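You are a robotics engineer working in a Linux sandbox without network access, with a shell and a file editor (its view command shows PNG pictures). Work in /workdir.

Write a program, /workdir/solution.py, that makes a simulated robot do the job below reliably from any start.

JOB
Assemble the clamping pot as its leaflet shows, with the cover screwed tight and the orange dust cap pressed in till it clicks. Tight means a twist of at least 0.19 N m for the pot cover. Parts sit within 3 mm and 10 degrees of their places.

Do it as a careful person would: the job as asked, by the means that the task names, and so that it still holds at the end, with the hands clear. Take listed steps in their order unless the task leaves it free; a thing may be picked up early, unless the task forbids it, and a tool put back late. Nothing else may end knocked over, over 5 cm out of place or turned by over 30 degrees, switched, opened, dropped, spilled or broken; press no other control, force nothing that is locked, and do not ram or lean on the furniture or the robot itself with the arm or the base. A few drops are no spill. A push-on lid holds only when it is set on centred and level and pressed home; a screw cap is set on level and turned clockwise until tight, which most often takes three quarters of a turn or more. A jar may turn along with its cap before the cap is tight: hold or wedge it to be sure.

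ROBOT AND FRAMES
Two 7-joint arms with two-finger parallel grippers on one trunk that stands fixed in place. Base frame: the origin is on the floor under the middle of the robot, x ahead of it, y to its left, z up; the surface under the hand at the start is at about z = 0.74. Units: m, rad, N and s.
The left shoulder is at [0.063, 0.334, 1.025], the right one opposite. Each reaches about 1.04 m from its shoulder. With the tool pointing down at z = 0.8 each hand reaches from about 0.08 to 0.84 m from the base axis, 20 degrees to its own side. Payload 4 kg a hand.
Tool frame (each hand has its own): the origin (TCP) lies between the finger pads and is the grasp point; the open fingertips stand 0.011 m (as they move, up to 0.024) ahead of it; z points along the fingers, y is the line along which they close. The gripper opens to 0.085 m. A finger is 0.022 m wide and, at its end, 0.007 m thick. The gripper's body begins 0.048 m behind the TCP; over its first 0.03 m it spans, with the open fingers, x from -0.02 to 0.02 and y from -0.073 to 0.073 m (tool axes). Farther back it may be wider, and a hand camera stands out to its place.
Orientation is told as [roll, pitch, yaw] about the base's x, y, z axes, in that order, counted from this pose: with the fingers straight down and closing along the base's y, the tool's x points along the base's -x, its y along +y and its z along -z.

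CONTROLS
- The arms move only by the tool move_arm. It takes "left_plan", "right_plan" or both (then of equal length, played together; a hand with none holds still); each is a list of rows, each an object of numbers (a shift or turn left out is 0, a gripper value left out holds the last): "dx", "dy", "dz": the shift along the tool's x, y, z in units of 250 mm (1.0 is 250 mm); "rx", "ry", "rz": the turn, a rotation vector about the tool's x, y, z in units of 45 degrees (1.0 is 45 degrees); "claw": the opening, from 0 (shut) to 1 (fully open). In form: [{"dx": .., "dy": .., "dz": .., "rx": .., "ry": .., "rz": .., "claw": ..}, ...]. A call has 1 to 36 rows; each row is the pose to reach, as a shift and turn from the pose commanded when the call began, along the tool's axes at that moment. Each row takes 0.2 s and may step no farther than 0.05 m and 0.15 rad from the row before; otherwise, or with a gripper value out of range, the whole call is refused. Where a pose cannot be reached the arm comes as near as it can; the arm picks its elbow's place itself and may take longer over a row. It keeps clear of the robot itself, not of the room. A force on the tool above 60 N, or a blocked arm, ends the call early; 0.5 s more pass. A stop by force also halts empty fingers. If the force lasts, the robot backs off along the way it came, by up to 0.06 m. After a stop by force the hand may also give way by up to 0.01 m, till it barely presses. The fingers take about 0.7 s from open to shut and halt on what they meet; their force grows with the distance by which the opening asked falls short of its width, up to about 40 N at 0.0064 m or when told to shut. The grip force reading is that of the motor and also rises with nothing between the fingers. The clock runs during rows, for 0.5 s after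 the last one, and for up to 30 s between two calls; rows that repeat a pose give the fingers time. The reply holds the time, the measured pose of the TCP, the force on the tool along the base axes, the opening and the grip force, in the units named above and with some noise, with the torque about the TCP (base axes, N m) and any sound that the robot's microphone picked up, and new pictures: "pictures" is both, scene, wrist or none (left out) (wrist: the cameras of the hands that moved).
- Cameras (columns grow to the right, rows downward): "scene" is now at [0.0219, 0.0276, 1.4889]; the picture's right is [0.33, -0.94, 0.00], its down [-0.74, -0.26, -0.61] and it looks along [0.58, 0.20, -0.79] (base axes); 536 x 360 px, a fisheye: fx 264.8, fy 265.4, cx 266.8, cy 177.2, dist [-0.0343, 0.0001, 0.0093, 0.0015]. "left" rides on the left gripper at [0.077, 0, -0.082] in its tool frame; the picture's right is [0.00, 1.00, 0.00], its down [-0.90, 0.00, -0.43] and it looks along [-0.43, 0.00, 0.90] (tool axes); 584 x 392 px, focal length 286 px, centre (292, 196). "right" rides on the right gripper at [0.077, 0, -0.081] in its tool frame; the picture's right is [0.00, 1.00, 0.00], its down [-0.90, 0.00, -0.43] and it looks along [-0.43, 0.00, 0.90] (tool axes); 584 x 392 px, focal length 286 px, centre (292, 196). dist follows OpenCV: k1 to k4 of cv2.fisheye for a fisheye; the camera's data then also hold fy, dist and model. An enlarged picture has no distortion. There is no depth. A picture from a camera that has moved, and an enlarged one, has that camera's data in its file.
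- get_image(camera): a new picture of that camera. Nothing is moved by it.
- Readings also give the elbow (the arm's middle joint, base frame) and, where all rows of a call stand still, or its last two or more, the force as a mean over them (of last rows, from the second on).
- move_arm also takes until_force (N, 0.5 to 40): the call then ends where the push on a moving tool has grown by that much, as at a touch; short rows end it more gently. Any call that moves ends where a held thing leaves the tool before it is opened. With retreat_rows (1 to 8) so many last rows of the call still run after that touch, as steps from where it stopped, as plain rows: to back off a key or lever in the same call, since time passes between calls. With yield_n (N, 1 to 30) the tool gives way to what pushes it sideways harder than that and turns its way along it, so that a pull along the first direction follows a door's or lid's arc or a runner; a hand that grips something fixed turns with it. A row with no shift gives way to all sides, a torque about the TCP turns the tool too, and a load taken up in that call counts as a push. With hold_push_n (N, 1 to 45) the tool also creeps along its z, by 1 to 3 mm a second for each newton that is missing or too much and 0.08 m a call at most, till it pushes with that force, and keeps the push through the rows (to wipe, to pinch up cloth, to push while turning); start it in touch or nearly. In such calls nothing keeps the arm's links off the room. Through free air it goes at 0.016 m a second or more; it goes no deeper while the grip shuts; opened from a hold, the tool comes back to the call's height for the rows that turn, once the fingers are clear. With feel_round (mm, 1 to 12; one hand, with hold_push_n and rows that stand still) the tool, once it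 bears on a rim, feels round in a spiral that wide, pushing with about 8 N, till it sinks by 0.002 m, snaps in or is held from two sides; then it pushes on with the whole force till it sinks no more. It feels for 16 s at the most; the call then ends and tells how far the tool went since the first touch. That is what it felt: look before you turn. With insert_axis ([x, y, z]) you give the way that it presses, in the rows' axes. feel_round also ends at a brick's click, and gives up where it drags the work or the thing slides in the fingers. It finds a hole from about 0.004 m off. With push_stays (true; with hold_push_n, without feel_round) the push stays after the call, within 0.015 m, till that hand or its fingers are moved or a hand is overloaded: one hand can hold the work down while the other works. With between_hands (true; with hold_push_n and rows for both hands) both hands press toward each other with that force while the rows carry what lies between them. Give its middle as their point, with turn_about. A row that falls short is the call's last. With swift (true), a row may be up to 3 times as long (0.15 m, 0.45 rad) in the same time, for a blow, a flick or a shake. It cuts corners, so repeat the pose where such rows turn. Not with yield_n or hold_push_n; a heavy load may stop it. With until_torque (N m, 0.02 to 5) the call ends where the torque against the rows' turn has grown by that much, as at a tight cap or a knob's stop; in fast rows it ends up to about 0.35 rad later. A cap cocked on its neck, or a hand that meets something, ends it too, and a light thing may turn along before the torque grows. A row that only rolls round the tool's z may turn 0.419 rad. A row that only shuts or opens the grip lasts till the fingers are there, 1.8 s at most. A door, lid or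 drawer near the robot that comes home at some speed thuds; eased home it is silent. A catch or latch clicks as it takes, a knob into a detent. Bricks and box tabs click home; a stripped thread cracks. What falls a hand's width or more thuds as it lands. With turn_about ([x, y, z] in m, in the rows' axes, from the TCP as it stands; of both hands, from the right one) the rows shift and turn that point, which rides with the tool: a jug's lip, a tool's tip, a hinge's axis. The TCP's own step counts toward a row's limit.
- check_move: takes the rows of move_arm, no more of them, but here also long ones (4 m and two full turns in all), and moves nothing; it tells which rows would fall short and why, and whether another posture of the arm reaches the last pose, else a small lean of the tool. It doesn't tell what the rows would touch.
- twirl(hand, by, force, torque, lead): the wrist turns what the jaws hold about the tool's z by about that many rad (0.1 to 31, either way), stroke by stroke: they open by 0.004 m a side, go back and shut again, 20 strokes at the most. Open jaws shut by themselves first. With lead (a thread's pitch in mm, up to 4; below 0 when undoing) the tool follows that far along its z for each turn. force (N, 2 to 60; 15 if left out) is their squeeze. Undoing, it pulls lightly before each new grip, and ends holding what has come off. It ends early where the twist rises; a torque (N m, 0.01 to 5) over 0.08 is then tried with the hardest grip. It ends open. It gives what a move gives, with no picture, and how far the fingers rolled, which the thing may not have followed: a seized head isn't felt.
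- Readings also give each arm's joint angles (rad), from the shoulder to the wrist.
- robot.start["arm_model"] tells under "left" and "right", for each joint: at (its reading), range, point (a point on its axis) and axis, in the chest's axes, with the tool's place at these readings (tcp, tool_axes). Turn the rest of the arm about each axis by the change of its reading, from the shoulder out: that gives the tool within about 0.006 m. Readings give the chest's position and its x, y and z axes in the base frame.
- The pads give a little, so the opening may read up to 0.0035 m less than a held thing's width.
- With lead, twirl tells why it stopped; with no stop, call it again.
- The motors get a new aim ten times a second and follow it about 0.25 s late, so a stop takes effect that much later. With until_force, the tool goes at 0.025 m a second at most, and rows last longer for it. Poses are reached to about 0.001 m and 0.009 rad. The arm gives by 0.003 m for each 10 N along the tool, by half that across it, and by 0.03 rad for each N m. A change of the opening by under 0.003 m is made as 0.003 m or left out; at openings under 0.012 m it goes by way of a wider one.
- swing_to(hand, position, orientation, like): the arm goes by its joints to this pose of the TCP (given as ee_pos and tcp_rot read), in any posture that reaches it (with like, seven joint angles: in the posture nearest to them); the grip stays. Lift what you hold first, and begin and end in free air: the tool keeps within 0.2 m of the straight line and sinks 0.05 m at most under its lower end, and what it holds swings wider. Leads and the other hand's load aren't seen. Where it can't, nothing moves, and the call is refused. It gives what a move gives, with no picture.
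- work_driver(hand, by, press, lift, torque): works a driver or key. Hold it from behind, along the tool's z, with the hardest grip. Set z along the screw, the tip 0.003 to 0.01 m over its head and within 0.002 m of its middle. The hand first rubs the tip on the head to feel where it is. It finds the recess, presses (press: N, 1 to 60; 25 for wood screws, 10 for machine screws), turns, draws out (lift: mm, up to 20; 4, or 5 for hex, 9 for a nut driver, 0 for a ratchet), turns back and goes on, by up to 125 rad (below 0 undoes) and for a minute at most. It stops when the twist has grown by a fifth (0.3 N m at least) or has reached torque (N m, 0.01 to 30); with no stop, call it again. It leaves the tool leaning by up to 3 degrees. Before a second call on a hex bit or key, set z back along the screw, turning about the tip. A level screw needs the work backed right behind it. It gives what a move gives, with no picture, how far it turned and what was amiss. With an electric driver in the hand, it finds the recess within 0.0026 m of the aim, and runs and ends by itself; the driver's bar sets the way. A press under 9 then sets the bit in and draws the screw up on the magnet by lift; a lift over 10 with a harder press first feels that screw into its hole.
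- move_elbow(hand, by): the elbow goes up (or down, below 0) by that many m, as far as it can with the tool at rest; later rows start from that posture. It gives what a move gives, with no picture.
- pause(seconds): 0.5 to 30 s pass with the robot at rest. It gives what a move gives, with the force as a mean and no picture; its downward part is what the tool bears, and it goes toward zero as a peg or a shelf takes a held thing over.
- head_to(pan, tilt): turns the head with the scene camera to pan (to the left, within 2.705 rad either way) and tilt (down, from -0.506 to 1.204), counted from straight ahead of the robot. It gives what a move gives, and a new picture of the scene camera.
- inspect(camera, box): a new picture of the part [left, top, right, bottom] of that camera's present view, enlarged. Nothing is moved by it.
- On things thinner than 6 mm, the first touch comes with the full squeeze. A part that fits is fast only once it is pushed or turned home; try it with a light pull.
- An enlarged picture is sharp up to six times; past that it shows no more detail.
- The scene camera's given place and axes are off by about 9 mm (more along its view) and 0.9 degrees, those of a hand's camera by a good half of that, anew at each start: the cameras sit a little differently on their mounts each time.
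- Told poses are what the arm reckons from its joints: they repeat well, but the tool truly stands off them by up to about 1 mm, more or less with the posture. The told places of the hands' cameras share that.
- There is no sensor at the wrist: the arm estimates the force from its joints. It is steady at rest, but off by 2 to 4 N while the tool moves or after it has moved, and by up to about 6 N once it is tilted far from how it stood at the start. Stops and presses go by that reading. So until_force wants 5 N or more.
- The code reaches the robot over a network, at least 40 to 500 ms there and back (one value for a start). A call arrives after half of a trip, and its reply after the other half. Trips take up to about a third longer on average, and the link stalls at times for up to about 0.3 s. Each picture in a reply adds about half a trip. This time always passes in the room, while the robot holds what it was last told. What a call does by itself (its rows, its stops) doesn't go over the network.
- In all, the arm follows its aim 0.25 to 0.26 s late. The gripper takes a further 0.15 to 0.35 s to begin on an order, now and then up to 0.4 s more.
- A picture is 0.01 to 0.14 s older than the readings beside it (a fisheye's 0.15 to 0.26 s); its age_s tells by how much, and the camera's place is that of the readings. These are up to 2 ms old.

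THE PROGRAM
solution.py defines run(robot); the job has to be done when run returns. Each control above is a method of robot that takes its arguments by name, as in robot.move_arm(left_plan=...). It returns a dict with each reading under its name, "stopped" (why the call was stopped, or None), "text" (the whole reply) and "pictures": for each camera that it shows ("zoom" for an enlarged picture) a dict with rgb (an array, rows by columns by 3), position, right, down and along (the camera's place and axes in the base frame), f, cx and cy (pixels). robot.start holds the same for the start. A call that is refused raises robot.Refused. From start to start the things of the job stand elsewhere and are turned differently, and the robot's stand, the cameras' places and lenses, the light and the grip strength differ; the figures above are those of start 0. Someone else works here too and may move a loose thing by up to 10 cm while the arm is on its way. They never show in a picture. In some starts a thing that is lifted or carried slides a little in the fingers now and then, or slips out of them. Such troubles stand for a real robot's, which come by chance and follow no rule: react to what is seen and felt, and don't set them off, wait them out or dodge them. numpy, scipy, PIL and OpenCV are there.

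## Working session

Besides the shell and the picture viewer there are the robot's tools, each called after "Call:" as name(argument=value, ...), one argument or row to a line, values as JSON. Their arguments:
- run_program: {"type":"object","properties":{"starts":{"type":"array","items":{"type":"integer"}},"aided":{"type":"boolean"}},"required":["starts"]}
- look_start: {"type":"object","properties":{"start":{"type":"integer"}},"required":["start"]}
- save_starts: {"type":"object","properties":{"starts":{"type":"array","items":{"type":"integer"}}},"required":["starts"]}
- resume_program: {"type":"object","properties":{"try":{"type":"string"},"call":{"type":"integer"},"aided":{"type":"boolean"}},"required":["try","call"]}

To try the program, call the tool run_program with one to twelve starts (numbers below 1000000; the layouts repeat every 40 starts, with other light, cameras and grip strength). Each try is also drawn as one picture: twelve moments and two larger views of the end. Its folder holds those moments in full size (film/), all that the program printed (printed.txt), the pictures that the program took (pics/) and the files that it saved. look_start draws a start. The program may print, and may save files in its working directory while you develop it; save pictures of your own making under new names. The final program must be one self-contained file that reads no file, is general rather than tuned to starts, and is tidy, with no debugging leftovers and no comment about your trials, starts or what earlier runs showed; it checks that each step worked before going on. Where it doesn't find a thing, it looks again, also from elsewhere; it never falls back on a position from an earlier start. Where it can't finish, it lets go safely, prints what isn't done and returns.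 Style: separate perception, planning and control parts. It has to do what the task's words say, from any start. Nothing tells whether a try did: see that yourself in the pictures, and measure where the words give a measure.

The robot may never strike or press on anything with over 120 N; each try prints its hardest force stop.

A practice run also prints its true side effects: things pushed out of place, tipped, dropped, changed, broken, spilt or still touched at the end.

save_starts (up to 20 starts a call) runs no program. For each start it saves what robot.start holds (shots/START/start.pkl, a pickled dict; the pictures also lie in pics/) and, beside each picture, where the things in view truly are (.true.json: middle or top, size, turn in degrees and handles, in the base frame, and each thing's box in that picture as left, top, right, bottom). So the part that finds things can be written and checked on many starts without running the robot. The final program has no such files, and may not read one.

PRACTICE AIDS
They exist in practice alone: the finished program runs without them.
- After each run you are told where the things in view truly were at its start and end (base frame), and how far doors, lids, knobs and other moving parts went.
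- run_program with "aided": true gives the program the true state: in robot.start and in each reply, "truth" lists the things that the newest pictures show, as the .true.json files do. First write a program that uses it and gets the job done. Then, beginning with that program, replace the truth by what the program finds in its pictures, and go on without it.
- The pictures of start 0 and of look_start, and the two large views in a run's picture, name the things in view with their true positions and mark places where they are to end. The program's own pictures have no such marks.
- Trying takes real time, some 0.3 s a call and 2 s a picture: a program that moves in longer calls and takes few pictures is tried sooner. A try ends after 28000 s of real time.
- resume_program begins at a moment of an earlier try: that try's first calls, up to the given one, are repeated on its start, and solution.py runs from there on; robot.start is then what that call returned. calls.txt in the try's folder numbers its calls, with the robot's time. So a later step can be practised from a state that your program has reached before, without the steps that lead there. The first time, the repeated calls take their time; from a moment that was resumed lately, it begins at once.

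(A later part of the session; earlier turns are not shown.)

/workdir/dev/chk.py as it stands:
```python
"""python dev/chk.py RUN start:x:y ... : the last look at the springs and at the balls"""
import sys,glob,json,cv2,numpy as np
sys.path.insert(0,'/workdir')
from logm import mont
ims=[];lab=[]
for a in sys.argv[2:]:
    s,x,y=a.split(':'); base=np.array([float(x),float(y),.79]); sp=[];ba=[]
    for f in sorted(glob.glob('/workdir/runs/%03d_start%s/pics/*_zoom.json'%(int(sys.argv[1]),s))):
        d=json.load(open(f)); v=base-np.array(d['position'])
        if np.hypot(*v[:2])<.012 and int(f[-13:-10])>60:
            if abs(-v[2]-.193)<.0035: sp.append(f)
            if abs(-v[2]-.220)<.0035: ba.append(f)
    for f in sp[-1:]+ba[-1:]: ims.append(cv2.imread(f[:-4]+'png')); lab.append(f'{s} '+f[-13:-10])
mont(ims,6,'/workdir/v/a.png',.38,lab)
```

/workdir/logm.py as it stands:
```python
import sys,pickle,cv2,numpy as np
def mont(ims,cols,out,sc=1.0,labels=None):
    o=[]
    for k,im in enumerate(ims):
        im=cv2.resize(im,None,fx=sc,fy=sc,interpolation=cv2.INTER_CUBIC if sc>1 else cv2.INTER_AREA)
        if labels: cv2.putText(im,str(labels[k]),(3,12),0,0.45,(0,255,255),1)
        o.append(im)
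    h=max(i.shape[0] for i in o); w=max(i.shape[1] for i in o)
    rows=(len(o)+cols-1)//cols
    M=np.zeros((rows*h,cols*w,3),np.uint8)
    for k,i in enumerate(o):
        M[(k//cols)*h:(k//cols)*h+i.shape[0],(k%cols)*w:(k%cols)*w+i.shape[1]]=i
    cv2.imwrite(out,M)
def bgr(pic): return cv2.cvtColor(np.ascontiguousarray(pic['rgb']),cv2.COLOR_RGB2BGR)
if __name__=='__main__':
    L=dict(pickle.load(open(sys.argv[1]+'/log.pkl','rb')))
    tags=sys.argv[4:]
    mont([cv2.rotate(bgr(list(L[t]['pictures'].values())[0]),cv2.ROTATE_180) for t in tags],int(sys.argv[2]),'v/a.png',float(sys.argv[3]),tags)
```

Call:
run_program(
  starts=[488,689,490,491,652,493,494,495],
)

```text
start 488: the program ran to its end; ended at 650 s after 312 calls; force stops 0; side effects: none; picture: runs/102_start488/film.png
truly, at the start (base frame, m): die spring middle [0.492, 0.249, 0.759], turned -71.0 degrees; die spring middle [0.479, 0.21, 0.759], turned -180.0 degrees; die spring middle [0.687, 0.224, 0.759], turned -37.0 degrees; die spring middle [0.611, 0.036, 0.759], turned 9.0 degrees; pot piston middle [0.588, 0.255, 0.756], turned -19.0 degrees; ball cage middle [0.723, 0.086, 0.752], turned 91.0 degrees; steel ball middle [0.707, 0.144, 0.754], turned 133.0 degrees; steel ball middle [0.461, 0.158, 0.754], turned 122.0 degrees; steel ball middle [0.475, 0.119, 0.754], turned 31.0 degrees; pot cover middle [0.461, -0.308, 0.783], turned -109.0 degrees; dust cap middle [0.682, -0.275, 0.759], turned 60.0 degrees; clamping pot base middle [0.6, -0.08, 0.772], turned -90.0 degrees; pot kit board middle [0.57, -0.08, 0.75], turned -90.0 degrees; sliding jaw middle [0.66, 0.428, 0.751], turned 92.0 degrees; fixed jaw middle [0.66, 0.492, 0.751], turned 92.0 degrees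; clamping knob middle [0.747, 0.408, 0.758], turned -90.0 degrees
truly, at the end (base frame, m): die spring middle [0.615, -0.095, 0.772], turned -102.0 degrees; die spring middle [0.585, -0.065, 0.772], turned 155.0 degrees; die spring middle [0.585, -0.095, 0.772], turned 22.0 degrees; die spring middle [0.615, -0.065, 0.772], turned 54.0 degrees; pot piston middle [0.6, -0.08, 0.791], turned -19.0 degrees; steel ball middle [0.589, -0.098, 0.804], turned 130.0 degrees; steel ball middle [0.62, -0.08, 0.804], turned 123.0 degrees; steel ball middle [0.59, -0.063, 0.804], turned 29.0 degrees; pot cover middle [0.6, -0.08, 0.795], turned -110.0 degrees; dust cap middle [0.6, -0.08, 0.834], turned 60.0 degrees; fixed jaw middle [0.66, 0.492, 0.751], turned 92.0 degrees
Done: find the base on its board.
Done: put the four springs into the base.
Done: put the piston on the post.
Done: put the cage on the piston.
Done: put the three balls into the cage.
Done: screw the cover tight.
Done: press the dust cap in.

start 689: the program ran to its end; ended at 1026 s after 477 calls; force stops 0; side effects: none; picture: runs/102_start689/film.png
truly, at the start (base frame, m): die spring middle [0.55, 0.143, 0.759], turned 0.0 degrees; die spring middle [0.597, 0.176, 0.751], turned 150.0 degrees; die spring middle [0.539, 0.108, 0.759], turned 141.0 degrees; die spring middle [0.419, 0.058, 0.759], turned 164.0 degrees; pot piston middle [0.454, 0.14, 0.756], turned -42.0 degrees; ball cage middle [0.486, -0.02, 0.753], turned 81.0 degrees; steel ball middle [0.628, -0.103, 0.754], turned 128.0 degrees; steel ball middle [0.609, -0.065, 0.754], turned 132.0 degrees; pot cover middle [0.561, -0.286, 0.783], turned -87.0 degrees; dust cap middle [0.665, -0.326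, 0.759], turned 139.0 degrees; clamping pot base middle [0.55, -0.18, 0.772], turned -90.0 degrees; pot kit board middle [0.52, -0.18, 0.75], turned -90.0 degrees; leaflet middle [0.801, -0.347, 0.873], turned -90.0 degrees; sliding jaw middle [0.61, 0.328, 0.751], turned 92.0 degrees
truly, at the end (base frame, m): die spring middle [0.535, -0.164, 0.772], turned -81.0 degrees; die spring middle [0.535, -0.194, 0.772], turned 149.0 degrees; die spring middle [0.565, -0.165, 0.772], turned 141.0 degrees; die spring middle [0.565, -0.196, 0.772], turned -8.0 degrees; pot piston middle [0.55, -0.18, 0.791], turned -51.0 degrees; ball cage middle [0.551, -0.181, 0.799], turned 30.0 degrees; steel ball middle [0.571, -0.181, 0.804], turned 126.0 degrees; steel ball middle [0.541, -0.163, 0.804], turned 72.0 degrees; pot cover middle [0.55, -0.18, 0.795], turned -87.0 degrees; dust cap middle [0.55, -0.18, 0.834], turned 140.0 degrees; fixed jaw middle [0.61, 0.392, 0.751], turned 92.0 degrees
Done: find the base on its board.
Setback: the part slipped out of the fingers
Setback: the spring doesn't look as it did from above
Done: put the four springs into the base.
Done: put the piston on the post.
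Done: put the cage on the piston.
Done: put the three balls into the cage.
Done: screw the cover tight.
Done: press the dust cap in.

start 490: the program ran to its end; ended at 876 s after 365 calls; force stops 0; side effects: none; picture: runs/102_start490/film.png
truly, at the start (base frame, m): die spring middle [0.552, 0.094, 0.759], turned 92.0 degrees; die spring middle [0.649, 0.007, 0.759], turned 92.0 degrees; die spring middle [0.554, -0.003, 0.759], turned 28.0 degrees; die spring middle [0.551, 0.236, 0.759], turned 102.0 degrees; pot piston middle [0.759, 0.131, 0.756], turned 45.0 degrees; ball cage middle [0.552, 0.168, 0.753], turned -32.0 degrees; steel ball middle [0.707, 0.034, 0.754], turned 166.0 degrees; steel ball middle [0.615, 0.021, 0.754], turned -155.0 degrees; steel ball middle [0.617, 0.146, 0.754], turned -174.0 degrees; pot cover middle [0.565, -0.343, 0.783], turned -114.0 degrees; dust cap middle [0.653, -0.358, 0.759], turned -12.0 degrees; clamping pot base middle [0.65, -0.08, 0.772], turned -90.0 degrees; pot kit board middle [0.62, -0.08, 0.75], turned -90.0 degrees; sliding jaw middle [0.71, 0.428, 0.751], turned 92.0 degrees; clamping knob middle [0.797, 0.408, 0.758], turned -90.0 degrees; fixed jaw middle [0.71, 0.492, 0.751], turned 92.0 degrees
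truly, at the end (base frame, m): die spring middle [0.636, -0.095, 0.772], turned 100.0 degrees; die spring middle [0.665, -0.065, 0.772], turned 83.0 degrees; die spring middle [0.636, -0.065, 0.772], turned -42.0 degrees; die spring middle [0.666, -0.095, 0.772], turned 11.0 degrees; pot piston middle [0.651, -0.08, 0.791], turned 34.0 degrees; ball cage middle [0.651, -0.08, 0.799], turned 30.0 degrees; steel ball middle [0.671, -0.08, 0.804], turned -155.0 degrees; steel ball middle [0.641, -0.098, 0.804], turned -174.0 degrees; pot cover middle [0.65, -0.08, 0.795], turned -115.0 degrees; dust cap middle [0.65, -0.08, 0.835], turned -12.0 degrees
Done: find the base on its board.
Setback: the spring doesn't look as it did from above
Setback: the spring is no longer where it was
Done: put the four springs into the base.
Done: put the piston on the post.
Done: put the cage on the piston.
Done: put the three balls into the cage.
Done: screw the cover tight.
Done: press the dust cap in.

start 491: the program ran to its end; ended at 709 s after 323 calls; force stops 0; side effects: none; picture: runs/102_start491/film.png
truly, at the start (base frame, m): die spring middle [0.458, 0.099, 0.759], turned 14.0 degrees; die spring middle [0.523, 0.286, 0.759], turned 102.0 degrees; die spring middle [0.474, 0.246, 0.759], turned 55.0 degrees; die spring middle [0.523, 0.26, 0.759], turned -164.0 degrees; pot piston middle [0.496, 0.183, 0.756], turned 107.0 degrees; ball cage middle [0.664, 0.137, 0.753], turned -20.0 degrees; steel ball middle [0.593, 0.328, 0.754], turned 48.0 degrees; steel ball middle [0.541, 0.339, 0.754], turned -117.0 degrees; steel ball middle [0.69, 0.212, 0.746], turned 132.0 degrees; pot cover middle [0.558, -0.106, 0.783], turned -141.0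 degrees; dust cap middle [0.452, -0.21, 0.759], turned 56.0 degrees; sliding jaw middle [0.61, 0.528, 0.751], turned 92.0 degrees; clamping knob middle [0.697, 0.508, 0.758], turned -90.0 degrees; fixed jaw middle [0.61, 0.592, 0.751], turned 92.0 degrees; clamping pot base middle [0.55, 0.02, 0.772], turned -90.0 degrees; pot kit board middle [0.52, 0.02, 0.75], turned -90.0 degrees
truly, at the end (base frame, m): die spring middle [0.566, 0.035, 0.772], turned 84.0 degrees; die spring middle [0.566, 0.005, 0.772], turned 71.0 degrees; die spring middle [0.535, 0.035, 0.772], turned 25.0 degrees; die spring middle [0.536, 0.005, 0.772], turned 125.0 degrees; pot piston middle [0.55, 0.02, 0.791], turned 106.0 degrees; ball cage middle [0.55, 0.019, 0.799], turned 30.0 degrees; steel ball middle [0.54, 0.037, 0.804], turned 75.0 degrees; steel ball middle [0.54, 0.001, 0.804], turned -127.0 degrees; steel ball middle [0.571, 0.019, 0.804], turned 132.0 degrees; pot cover middle [0.55, 0.02, 0.795], turned -141.0 degrees; dust cap middle [0.55, 0.02, 0.835], turned 53.0 degrees; fixed jaw middle [0.61, 0.592, 0.751], turned 92.0 degrees; sliding jaw middle [0.61, 0.528, 0.751], turned 92.0 degrees
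Done: find the base on its board.
Done: put the four springs into the base.
Done: put the piston on the post.
Done: put the cage on the piston.
Done: put the three balls into the cage.
Done: screw the cover tight.
Done: press the dust cap in.

start 652: the program ran to its end; ended at 894 s after 395 calls; force stops 0; side effects: none; picture: runs/102_start652/film.png
truly, at the start (base frame, m): die spring middle [0.601, 0.341, 0.759], turned -172.0 degrees; die spring middle [0.562, 0.372, 0.751], turned 79.0 degrees; die spring middle [0.66, 0.373, 0.751], turned -83.0 degrees; die spring middle [0.627, 0.129, 0.759], turned 119.0 degrees; pot piston middle [0.463, 0.337, 0.756], turned -55.0 degrees; ball cage middle [0.469, 0.138, 0.753], turned -17.0 degrees; steel ball middle [0.543, 0.104, 0.754], turned -36.0 degrees; steel ball middle [0.613, 0.383, 0.746], turned -10.0 degrees; pot cover middle [0.571, -0.269, 0.783], turned 124.0 degrees; dust cap middle [0.639, -0.087, 0.759], turned -88.0 degrees; pot kit board middle [0.52, 0.02, 0.75], turned -90.0 degrees; clamping pot base middle [0.55, 0.02, 0.772], turned -90.0 degrees; sliding jaw middle [0.61, 0.528, 0.751], turned 92.0 degrees; fixed jaw middle [0.61, 0.592, 0.751], turned 92.0 degrees; clamping knob middle [0.697, 0.508, 0.758], turned -90.0 degrees; aluminium billet middle [0.701, 0.59, 0.757], turned 2.0 degrees
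truly, at the end (base frame, m): die spring middle [0.535, 0.035, 0.772], turned 148.0 degrees; die spring middle [0.535, 0.005, 0.772], turned 128.0 degrees; die spring middle [0.565, 0.004, 0.772], turned -133.0 degrees; die spring middle [0.565, 0.035, 0.772], turned 178.0 degrees; pot piston middle [0.55, 0.02, 0.791], turned -66.0 degrees; ball cage middle [0.55, 0.019, 0.799], turned 29.0 degrees; steel ball middle [0.571, 0.02, 0.804], turned -30.0 degrees; steel ball middle [0.54, 0.037, 0.804], turned -20.0 degrees; pot cover middle [0.55, 0.02, 0.795], turned 124.0 degrees; dust cap middle [0.55, 0.02, 0.834], turned -88.0 degrees; fixed jaw middle [0.61, 0.592, 0.751], turned 92.0 degrees; sliding jaw middle [0.61, 0.528, 0.751], turned 92.0 degrees
Done: find the base on its board.
Done: put the four springs into the base.
Done: put the piston on the post.
Done: put the cage on the piston.
Setback: the ball doesn't look as it did from above
Setback: the ball doesn't look as it did from above
Done: put the three balls into the cage.
Done: screw the cover tight.
Done: press the dust cap in.

start 493: the program ran to its end; ended at 782 s after 367 calls; force stops 0; side effects: none; picture: runs/102_start493/film.png
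truly, at the start (base frame, m): die spring middle [0.731, 0.298, 0.751], turned 127.0 degrees; die spring middle [0.737, 0.168, 0.751], turned -56.0 degrees; die spring middle [0.515, 0.282, 0.759], turned 170.0 degrees; die spring middle [0.738, 0.053, 0.746], turned -90.0 degrees; pot piston middle [0.65, 0.336, 0.752], turned -41.0 degrees; ball cage middle [0.474, 0.056, 0.753], turned 126.0 degrees; steel ball middle [0.713, 0.212, 0.754], turned -92.0 degrees; steel ball middle [0.461, 0.213, 0.754], turned 76.0 degrees; steel ball middle [0.534, 0.178, 0.754], turned -164.0 degrees; pot cover middle [0.59, -0.297, 0.783], turned -104.0 degrees; dust cap middle [0.57, -0.183, 0.759], turned 113.0 degrees; clamping pot base middle [0.6, -0.03, 0.772], turned -90.0 degrees; pot kit board middle [0.57, -0.03, 0.75], turned -90.0 degrees; sliding jaw middle [0.66, 0.478, 0.751], turned 92.0 degrees; fixed jaw middle [0.66, 0.542, 0.751], turned 92.0 degrees; clamping knob middle [0.747, 0.458, 0.758], turned -90.0 degrees
truly, at the end (base frame, m): die spring middle [0.585, -0.045, 0.772], turned 177.0 degrees; die spring middle [0.585, -0.015, 0.772], turned 139.0 degrees; die spring middle [0.615, -0.045, 0.772], turned -86.0 degrees; pot piston middle [0.6, -0.03, 0.791], turned -121.0 degrees; ball cage middle [0.6, -0.03, 0.799], turned 149.0 degrees; steel ball middle [0.59, -0.012, 0.804], turned -89.0 degrees; steel ball middle [0.59, -0.047, 0.804], turned 76.0 degrees; steel ball middle [0.62, -0.03, 0.804], turned -164.0 degrees; pot cover middle [0.6, -0.03, 0.795], turned -94.0 degrees; dust cap middle [0.6, -0.03, 0.835], turned 113.0 degrees; fixed jaw middle [0.66, 0.542, 0.751], turned 92.0 degrees; sliding jaw middle [0.66, 0.478, 0.751],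 turned 92.0 degrees
Done: find the base on its board.
Done: put the four springs into the base.
Done: put the piston on the post.
Done: put the cage on the piston.
Done: put the three balls into the cage.
Done: screw the cover tight.
Done: press the dust cap in.

start 494: the program ran to its end; ended at 704 s after 323 calls; force stops 0; side effects: none; picture: runs/102_start494/film.png
truly, at the start (base frame, m): die spring middle [0.695, 0.08, 0.759], turned -104.0 degrees; die spring middle [0.636, 0.065, 0.759], turned 8.0 degrees; die spring middle [0.606, 0.093, 0.759], turned 27.0 degrees; die spring middle [0.69, 0.287, 0.759], turned 73.0 degrees; pot piston middle [0.49, 0.173, 0.756], turned 72.0 degrees; ball cage middle [0.52, 0.082, 0.753], turned -116.0 degrees; steel ball middle [0.736, 0.19, 0.746], turned -175.0 degrees; steel ball middle [0.654, 0.232, 0.766], turned 64.0 degrees; steel ball middle [0.576, 0.336, 0.746], turned 125.0 degrees; pot cover middle [0.425, -0.187, 0.783], turned -158.0 degrees; dust cap middle [0.542, -0.151, 0.761], turned 62.0 degrees; clamping pot base middle [0.6, -0.03, 0.772], turned -90.0 degrees; pot kit board middle [0.57, -0.03, 0.75], turned -90.0 degrees; sliding jaw middle [0.66, 0.478, 0.751], turned 92.0 degrees; clamping knob middle [0.747, 0.458, 0.758], turned -90.0 degrees; fixed jaw middle [0.66, 0.542, 0.751], turned 92.0 degrees
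truly, at the end (base frame, m): die spring middle [0.615, -0.016, 0.772], turned 68.0 degrees; die spring middle [0.585, -0.015, 0.772], turned 7.0 degrees; die spring middle [0.615, -0.046, 0.772], turned 34.0 degrees; pot piston middle [0.6, -0.03, 0.791], turned 70.0 degrees; ball cage middle [0.599, -0.03, 0.799], turned -90.0 degrees; steel ball middle [0.62, -0.03, 0.804], turned 175.0 degrees; steel ball middle [0.59, -0.012, 0.804], turned 61.0 degrees; steel ball middle [0.59, -0.047, 0.804], turned 113.0 degrees; pot cover middle [0.6, -0.03, 0.795], turned -158.0 degrees; dust cap middle [0.6, -0.03, 0.834], turned 61.0 degrees; fixed jaw middle [0.66, 0.542, 0.751], turned 92.0 degrees; sliding jaw middle [0.66, 0.478, 0.751], turned 92.0 degrees
Done: find the base on its board.
Done: put the four springs into the base.
Done: put the piston on the post.
Done: put the cage on the piston.
Done: put the three balls into the cage.
Done: screw the cover tight.
Done: press the dust cap in.

start 495: the program ran to its end; ended at 851 s after 369 calls; force stops 0; side effects: none; picture: runs/102_start495/film.png
truly, at the start (base frame, m): die spring middle [0.578, 0.335, 0.751], turned -139.0 degrees; die spring middle [0.682, 0.123, 0.746], turned 90.0 degrees; die spring middle [0.486, 0.067, 0.759], turned 68.0 degrees; die spring middle [0.694, 0.237, 0.751], turned -91.0 degrees; pot piston middle [0.667, 0.294, 0.756], turned -88.0 degrees; ball cage middle [0.471, 0.254, 0.753], turned 169.0 degrees; steel ball middle [0.511, 0.134, 0.754], turned 150.0 degrees; steel ball middle [0.543, 0.245, 0.766], turned -112.0 degrees; steel ball middle [0.646, 0.241, 0.754], turned -25.0 degrees; pot cover middle [0.561, -0.261, 0.783],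 turned 59.0 degrees; dust cap middle [0.401, -0.193, 0.759], turned 93.0 degrees; pot kit board middle [0.52, -0.03, 0.75], turned -90.0 degrees; clamping pot base middle [0.55, -0.03, 0.772], turned -90.0 degrees; sliding jaw middle [0.61, 0.478, 0.751], turned 92.0 degrees; clamping knob middle [0.697, 0.458, 0.758], turned -90.0 degrees; fixed jaw middle [0.61, 0.542, 0.751], turned 92.0 degrees
truly, at the end (base frame, m): die spring middle [0.535, -0.045, 0.772], turned -99.0 degrees; die spring middle [0.565, -0.015, 0.772], turned 140.0 degrees; die spring middle [0.536, -0.016, 0.772], turned -120.0 degrees; pot piston middle [0.55, -0.031, 0.791], turned -100.0 degrees; ball cage middle [0.551, -0.03, 0.799], turned 150.0 degrees; steel ball middle [0.571, -0.031, 0.804], turned 148.0 degrees; steel ball middle [0.54, -0.013, 0.804], turned -115.0 degrees; steel ball middle [0.54, -0.048, 0.804], turned -28.0 degrees; pot cover middle [0.55, -0.03, 0.795], turned 59.0 degrees; dust cap middle [0.55, -0.03, 0.834], turned 93.0 degrees; fixed jaw middle [0.61, 0.542, 0.751], turned 92.0 degrees; sliding jaw middle [0.61, 0.478, 0.751], turned 92.0 degrees
Done: find the base on its board.
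Done: put the four springs into the base.
Done: put the piston on the post.
Done: put the cage on the piston.
Done: put the three balls into the cage.
Done: screw the cover tight.
Done: press the dust cap in.
```

```bash
cd /workdir && python dev/chk.py 101 480:0.65:0.02 481:0.65:-0.18 482:0.65:-0.18 483:0.6:-0.13 484:0.55:-0.03 487:0.7:-0.18 && cp v/a.png v/b.png && python dev/chk.py 102 488:0.6:-0.08 689:0.55:-0.18 490:0.65:-0.08 652:0.55:0.02 493:0.6:-0.03 494:0.6:-0.03 495:0.55:-0.03; cmp solution.py /tmp/final_v8.py && echo same
for d in runs/099_* runs/100_* runs/101_* runs/102_*; do echo "$d slips=$(grep -c 'slipped out' $d/printed.txt) empty=$(grep -c 'fingers closed to' $d/printed.txt)"; done | grep -v "slips=0 empty=0"; ls runs/102_start689; head -3 runs/102_start689/calls.txt; tail -25 runs/102_start495/calls.txt | cut -c1-220
```

```text
same
runs/099_start458 slips=2 empty=0
runs/100_start475 slips=1 empty=1
runs/100_start479 slips=1 empty=0
runs/101_start484 slips=0 empty=1
runs/102_start689 slips=1 empty=0
calls.txt
film
film.png
pics
printed.txt
solution.py
1 7.8 s swing_to
2 15.8 s swing_to
3 17.2 s head_to
345 796.7 s move_arm
346 798.7 s move_arm
347 800.4 s move_arm
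348 804.2 s move_arm
349 804.5 s inspect
350 806.2 s move_arm
351 807.7 s move_arm
352 809.2 s move_arm
353 812.5 s move_arm
354 813.9 s move_arm
355 816.4 s move_arm
356 819.8 s move_arm
357 820.2 s inspect
358 824.7 s move_arm
359 826.1 s move_arm
360 827.5 s move_arm
361 829.0 s move_arm
362 831.6 s move_arm
363 837.3 s move_arm
364 838.7 s move_arm
365 840.7 s move_arm
366 843.2 s move_arm
367 843.5 s inspect
368 848.8 s move_arm
369 850.4 s swing_to
```

View /workdir/v/b.png

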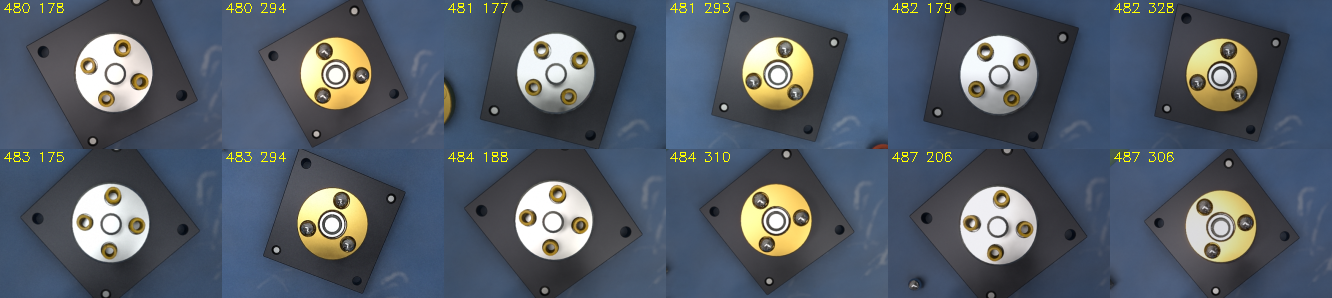

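View /workdir/v/a.png

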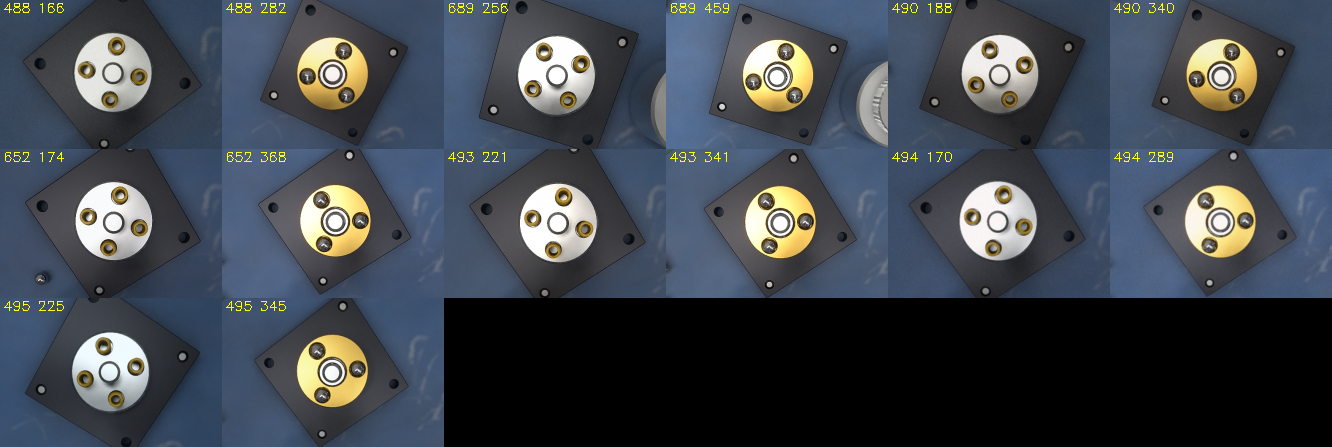

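```bash
cd /workdir && grep -n -A28 "def tighten\|def screw" solution.py | sed -n 1,90p; cmp solution.py runs/102_start495/solution.py && echo "solution.py is the version that was run"
```

```text
2115:    def screw_on_cover(self):
2116-        self.fit(COVER, [self.bench.base @ COVER_SET_ON])
2117-        self.attempt(self.tighten)
2118-
2119-    def stand_over(self, tips, width):
2120-        """Brings the upright hand's fingertips to a point on the pot's axis, from above."""
2121-        self.use(min(self.arms, key=lambda arm: max(gap(arm.reach.shoulder, tips), 0.68) + 0.005 * arm.parked))
2122-        tool = Pose(tips + UP * tip_ahead(width), attitude(self.arm.reach.azimuth(tips) + np.pi))
2123-        self.travel(tool.raised(0.025), width + 0.014 * (width > 0))
2124-        self.arm.home_in(tool.raised(0.016))
2125-        self.arm.feel_to(tool.p[2], 2 * MM, 7)
2126-
2127-    def height_over(self, part, seat):
2128-        """Draws the hand off a part and looks how high that stands over its seat."""
2129-        self.arm.rise(0.03)
2130-        self.arm.set_fingers(FULL_OPENING)
2131-        return height_over(self.arm.look(seat.p + UP * 0.7 * part.half_height, 0.035 + 3 * part.radius), part, seat)
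2132-
2133:    def tighten(self):
2134-        """Turns the cover, which is set on, until it is tight; a cocked one is turned back."""
2135-        seat, tips = self.bench.base @ COVER_SEAT, self.bench.base.apply(COVER_SET_ON.p + UP * 24 * MM)
2136-        self.stand_over(tips, COVER.grip)
2137-        rolled = self.arm.twirl(36.0, TIGHT_TORQUE)
2138-        self.arm.set_fingers(COVER.grip + 0.014)
2139-        height = self.height_over(COVER, seat)
2140-        if rolled is None:
2141-            raise Setback("the cover doesn't get tight")
2142-        if rolled < 4 * np.pi if height is None else height > 2.5 * MM:
2143-            self.stand_over(tips, COVER.grip)
2144-            self.arm.twirl(-rolled - 1.0, 2 * TIGHT_TORQUE)
2145-            self.arm.set_fingers(COVER.grip + 0.014)
2146-            raise Setback("the cover jams before it is down")
2147-        next(seen for seen in self.bench.fitted if seen.part is COVER).pose = seat
2148-
2149-    def press_in_cap(self):
2150-        for arm in self.arms:
2151-            arm.heard = ""
2152-        self.fit(CAP, [self.bench.base @ CAP_SET_IN])
2153-        self.attempt(self.press)
2154-
2155-    def press(self):
2156-        """Presses the dust cap, which is set in, with the shut fingertips until it clicks."""
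2157-        seat = self.bench.base @ CAP_SEAT
2158-        self.stand_over(seat.p + UP * (CAP.half_height + 3 * MM), 0.0)
2159-        self.arm.play(between(self.arm.reach, self.arm.aim, self.arm.aim.raised(-0.022), 0.7 * MM), until_force=22)
2160-        self.arm.go(self.arm.aim.at_height(self.arm.pose.p[2] + 3 * MM))
2161-        height = self.height_over(CAP, seat)
solution.py is the version that was run
```

```bash
cd /workdir && grep -n "^TIGHT_TORQUE" solution.py; sed -n 2161,2190p solution.py
```

```text
1694:TIGHT_TORQUE = 0.35
        height = self.height_over(CAP, seat)
        if not any("snap" in arm.heard for arm in self.arms) and (height is None or height > 0.6 * MM):
            raise Setback("the dust cap doesn't click in")

    def finish(self):
        """Leaves nothing in the hands, and the hands clear of the work."""
        with suppress(Setback):
            self.recover()
        with suppress(Setback):
            self.withdraw()


def run(robot):
    job = Job(robot)
    steps = [
        ("find the base on its board", job.prepare),
        ("put the four springs into the base", job.fit_springs),
        ("put the piston on the post", job.fit_piston),
        ("put the cage on the piston", job.fit_cage),
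        ("put the three balls into the cage", job.fit_balls),
        ("screw the cover tight", job.screw_on_cover),
        ("press the dust cap in", job.press_in_cap),
    ]
    try:
        while steps:
            steps[0][1]()
            print(f"Done: {steps.pop(0)[0]}.")
    except (Unfinished, Setback) as reason:
        print(f"Not done: {'; '.join(name for name, _ in steps)} ({reason}).")
    job.finish()
```

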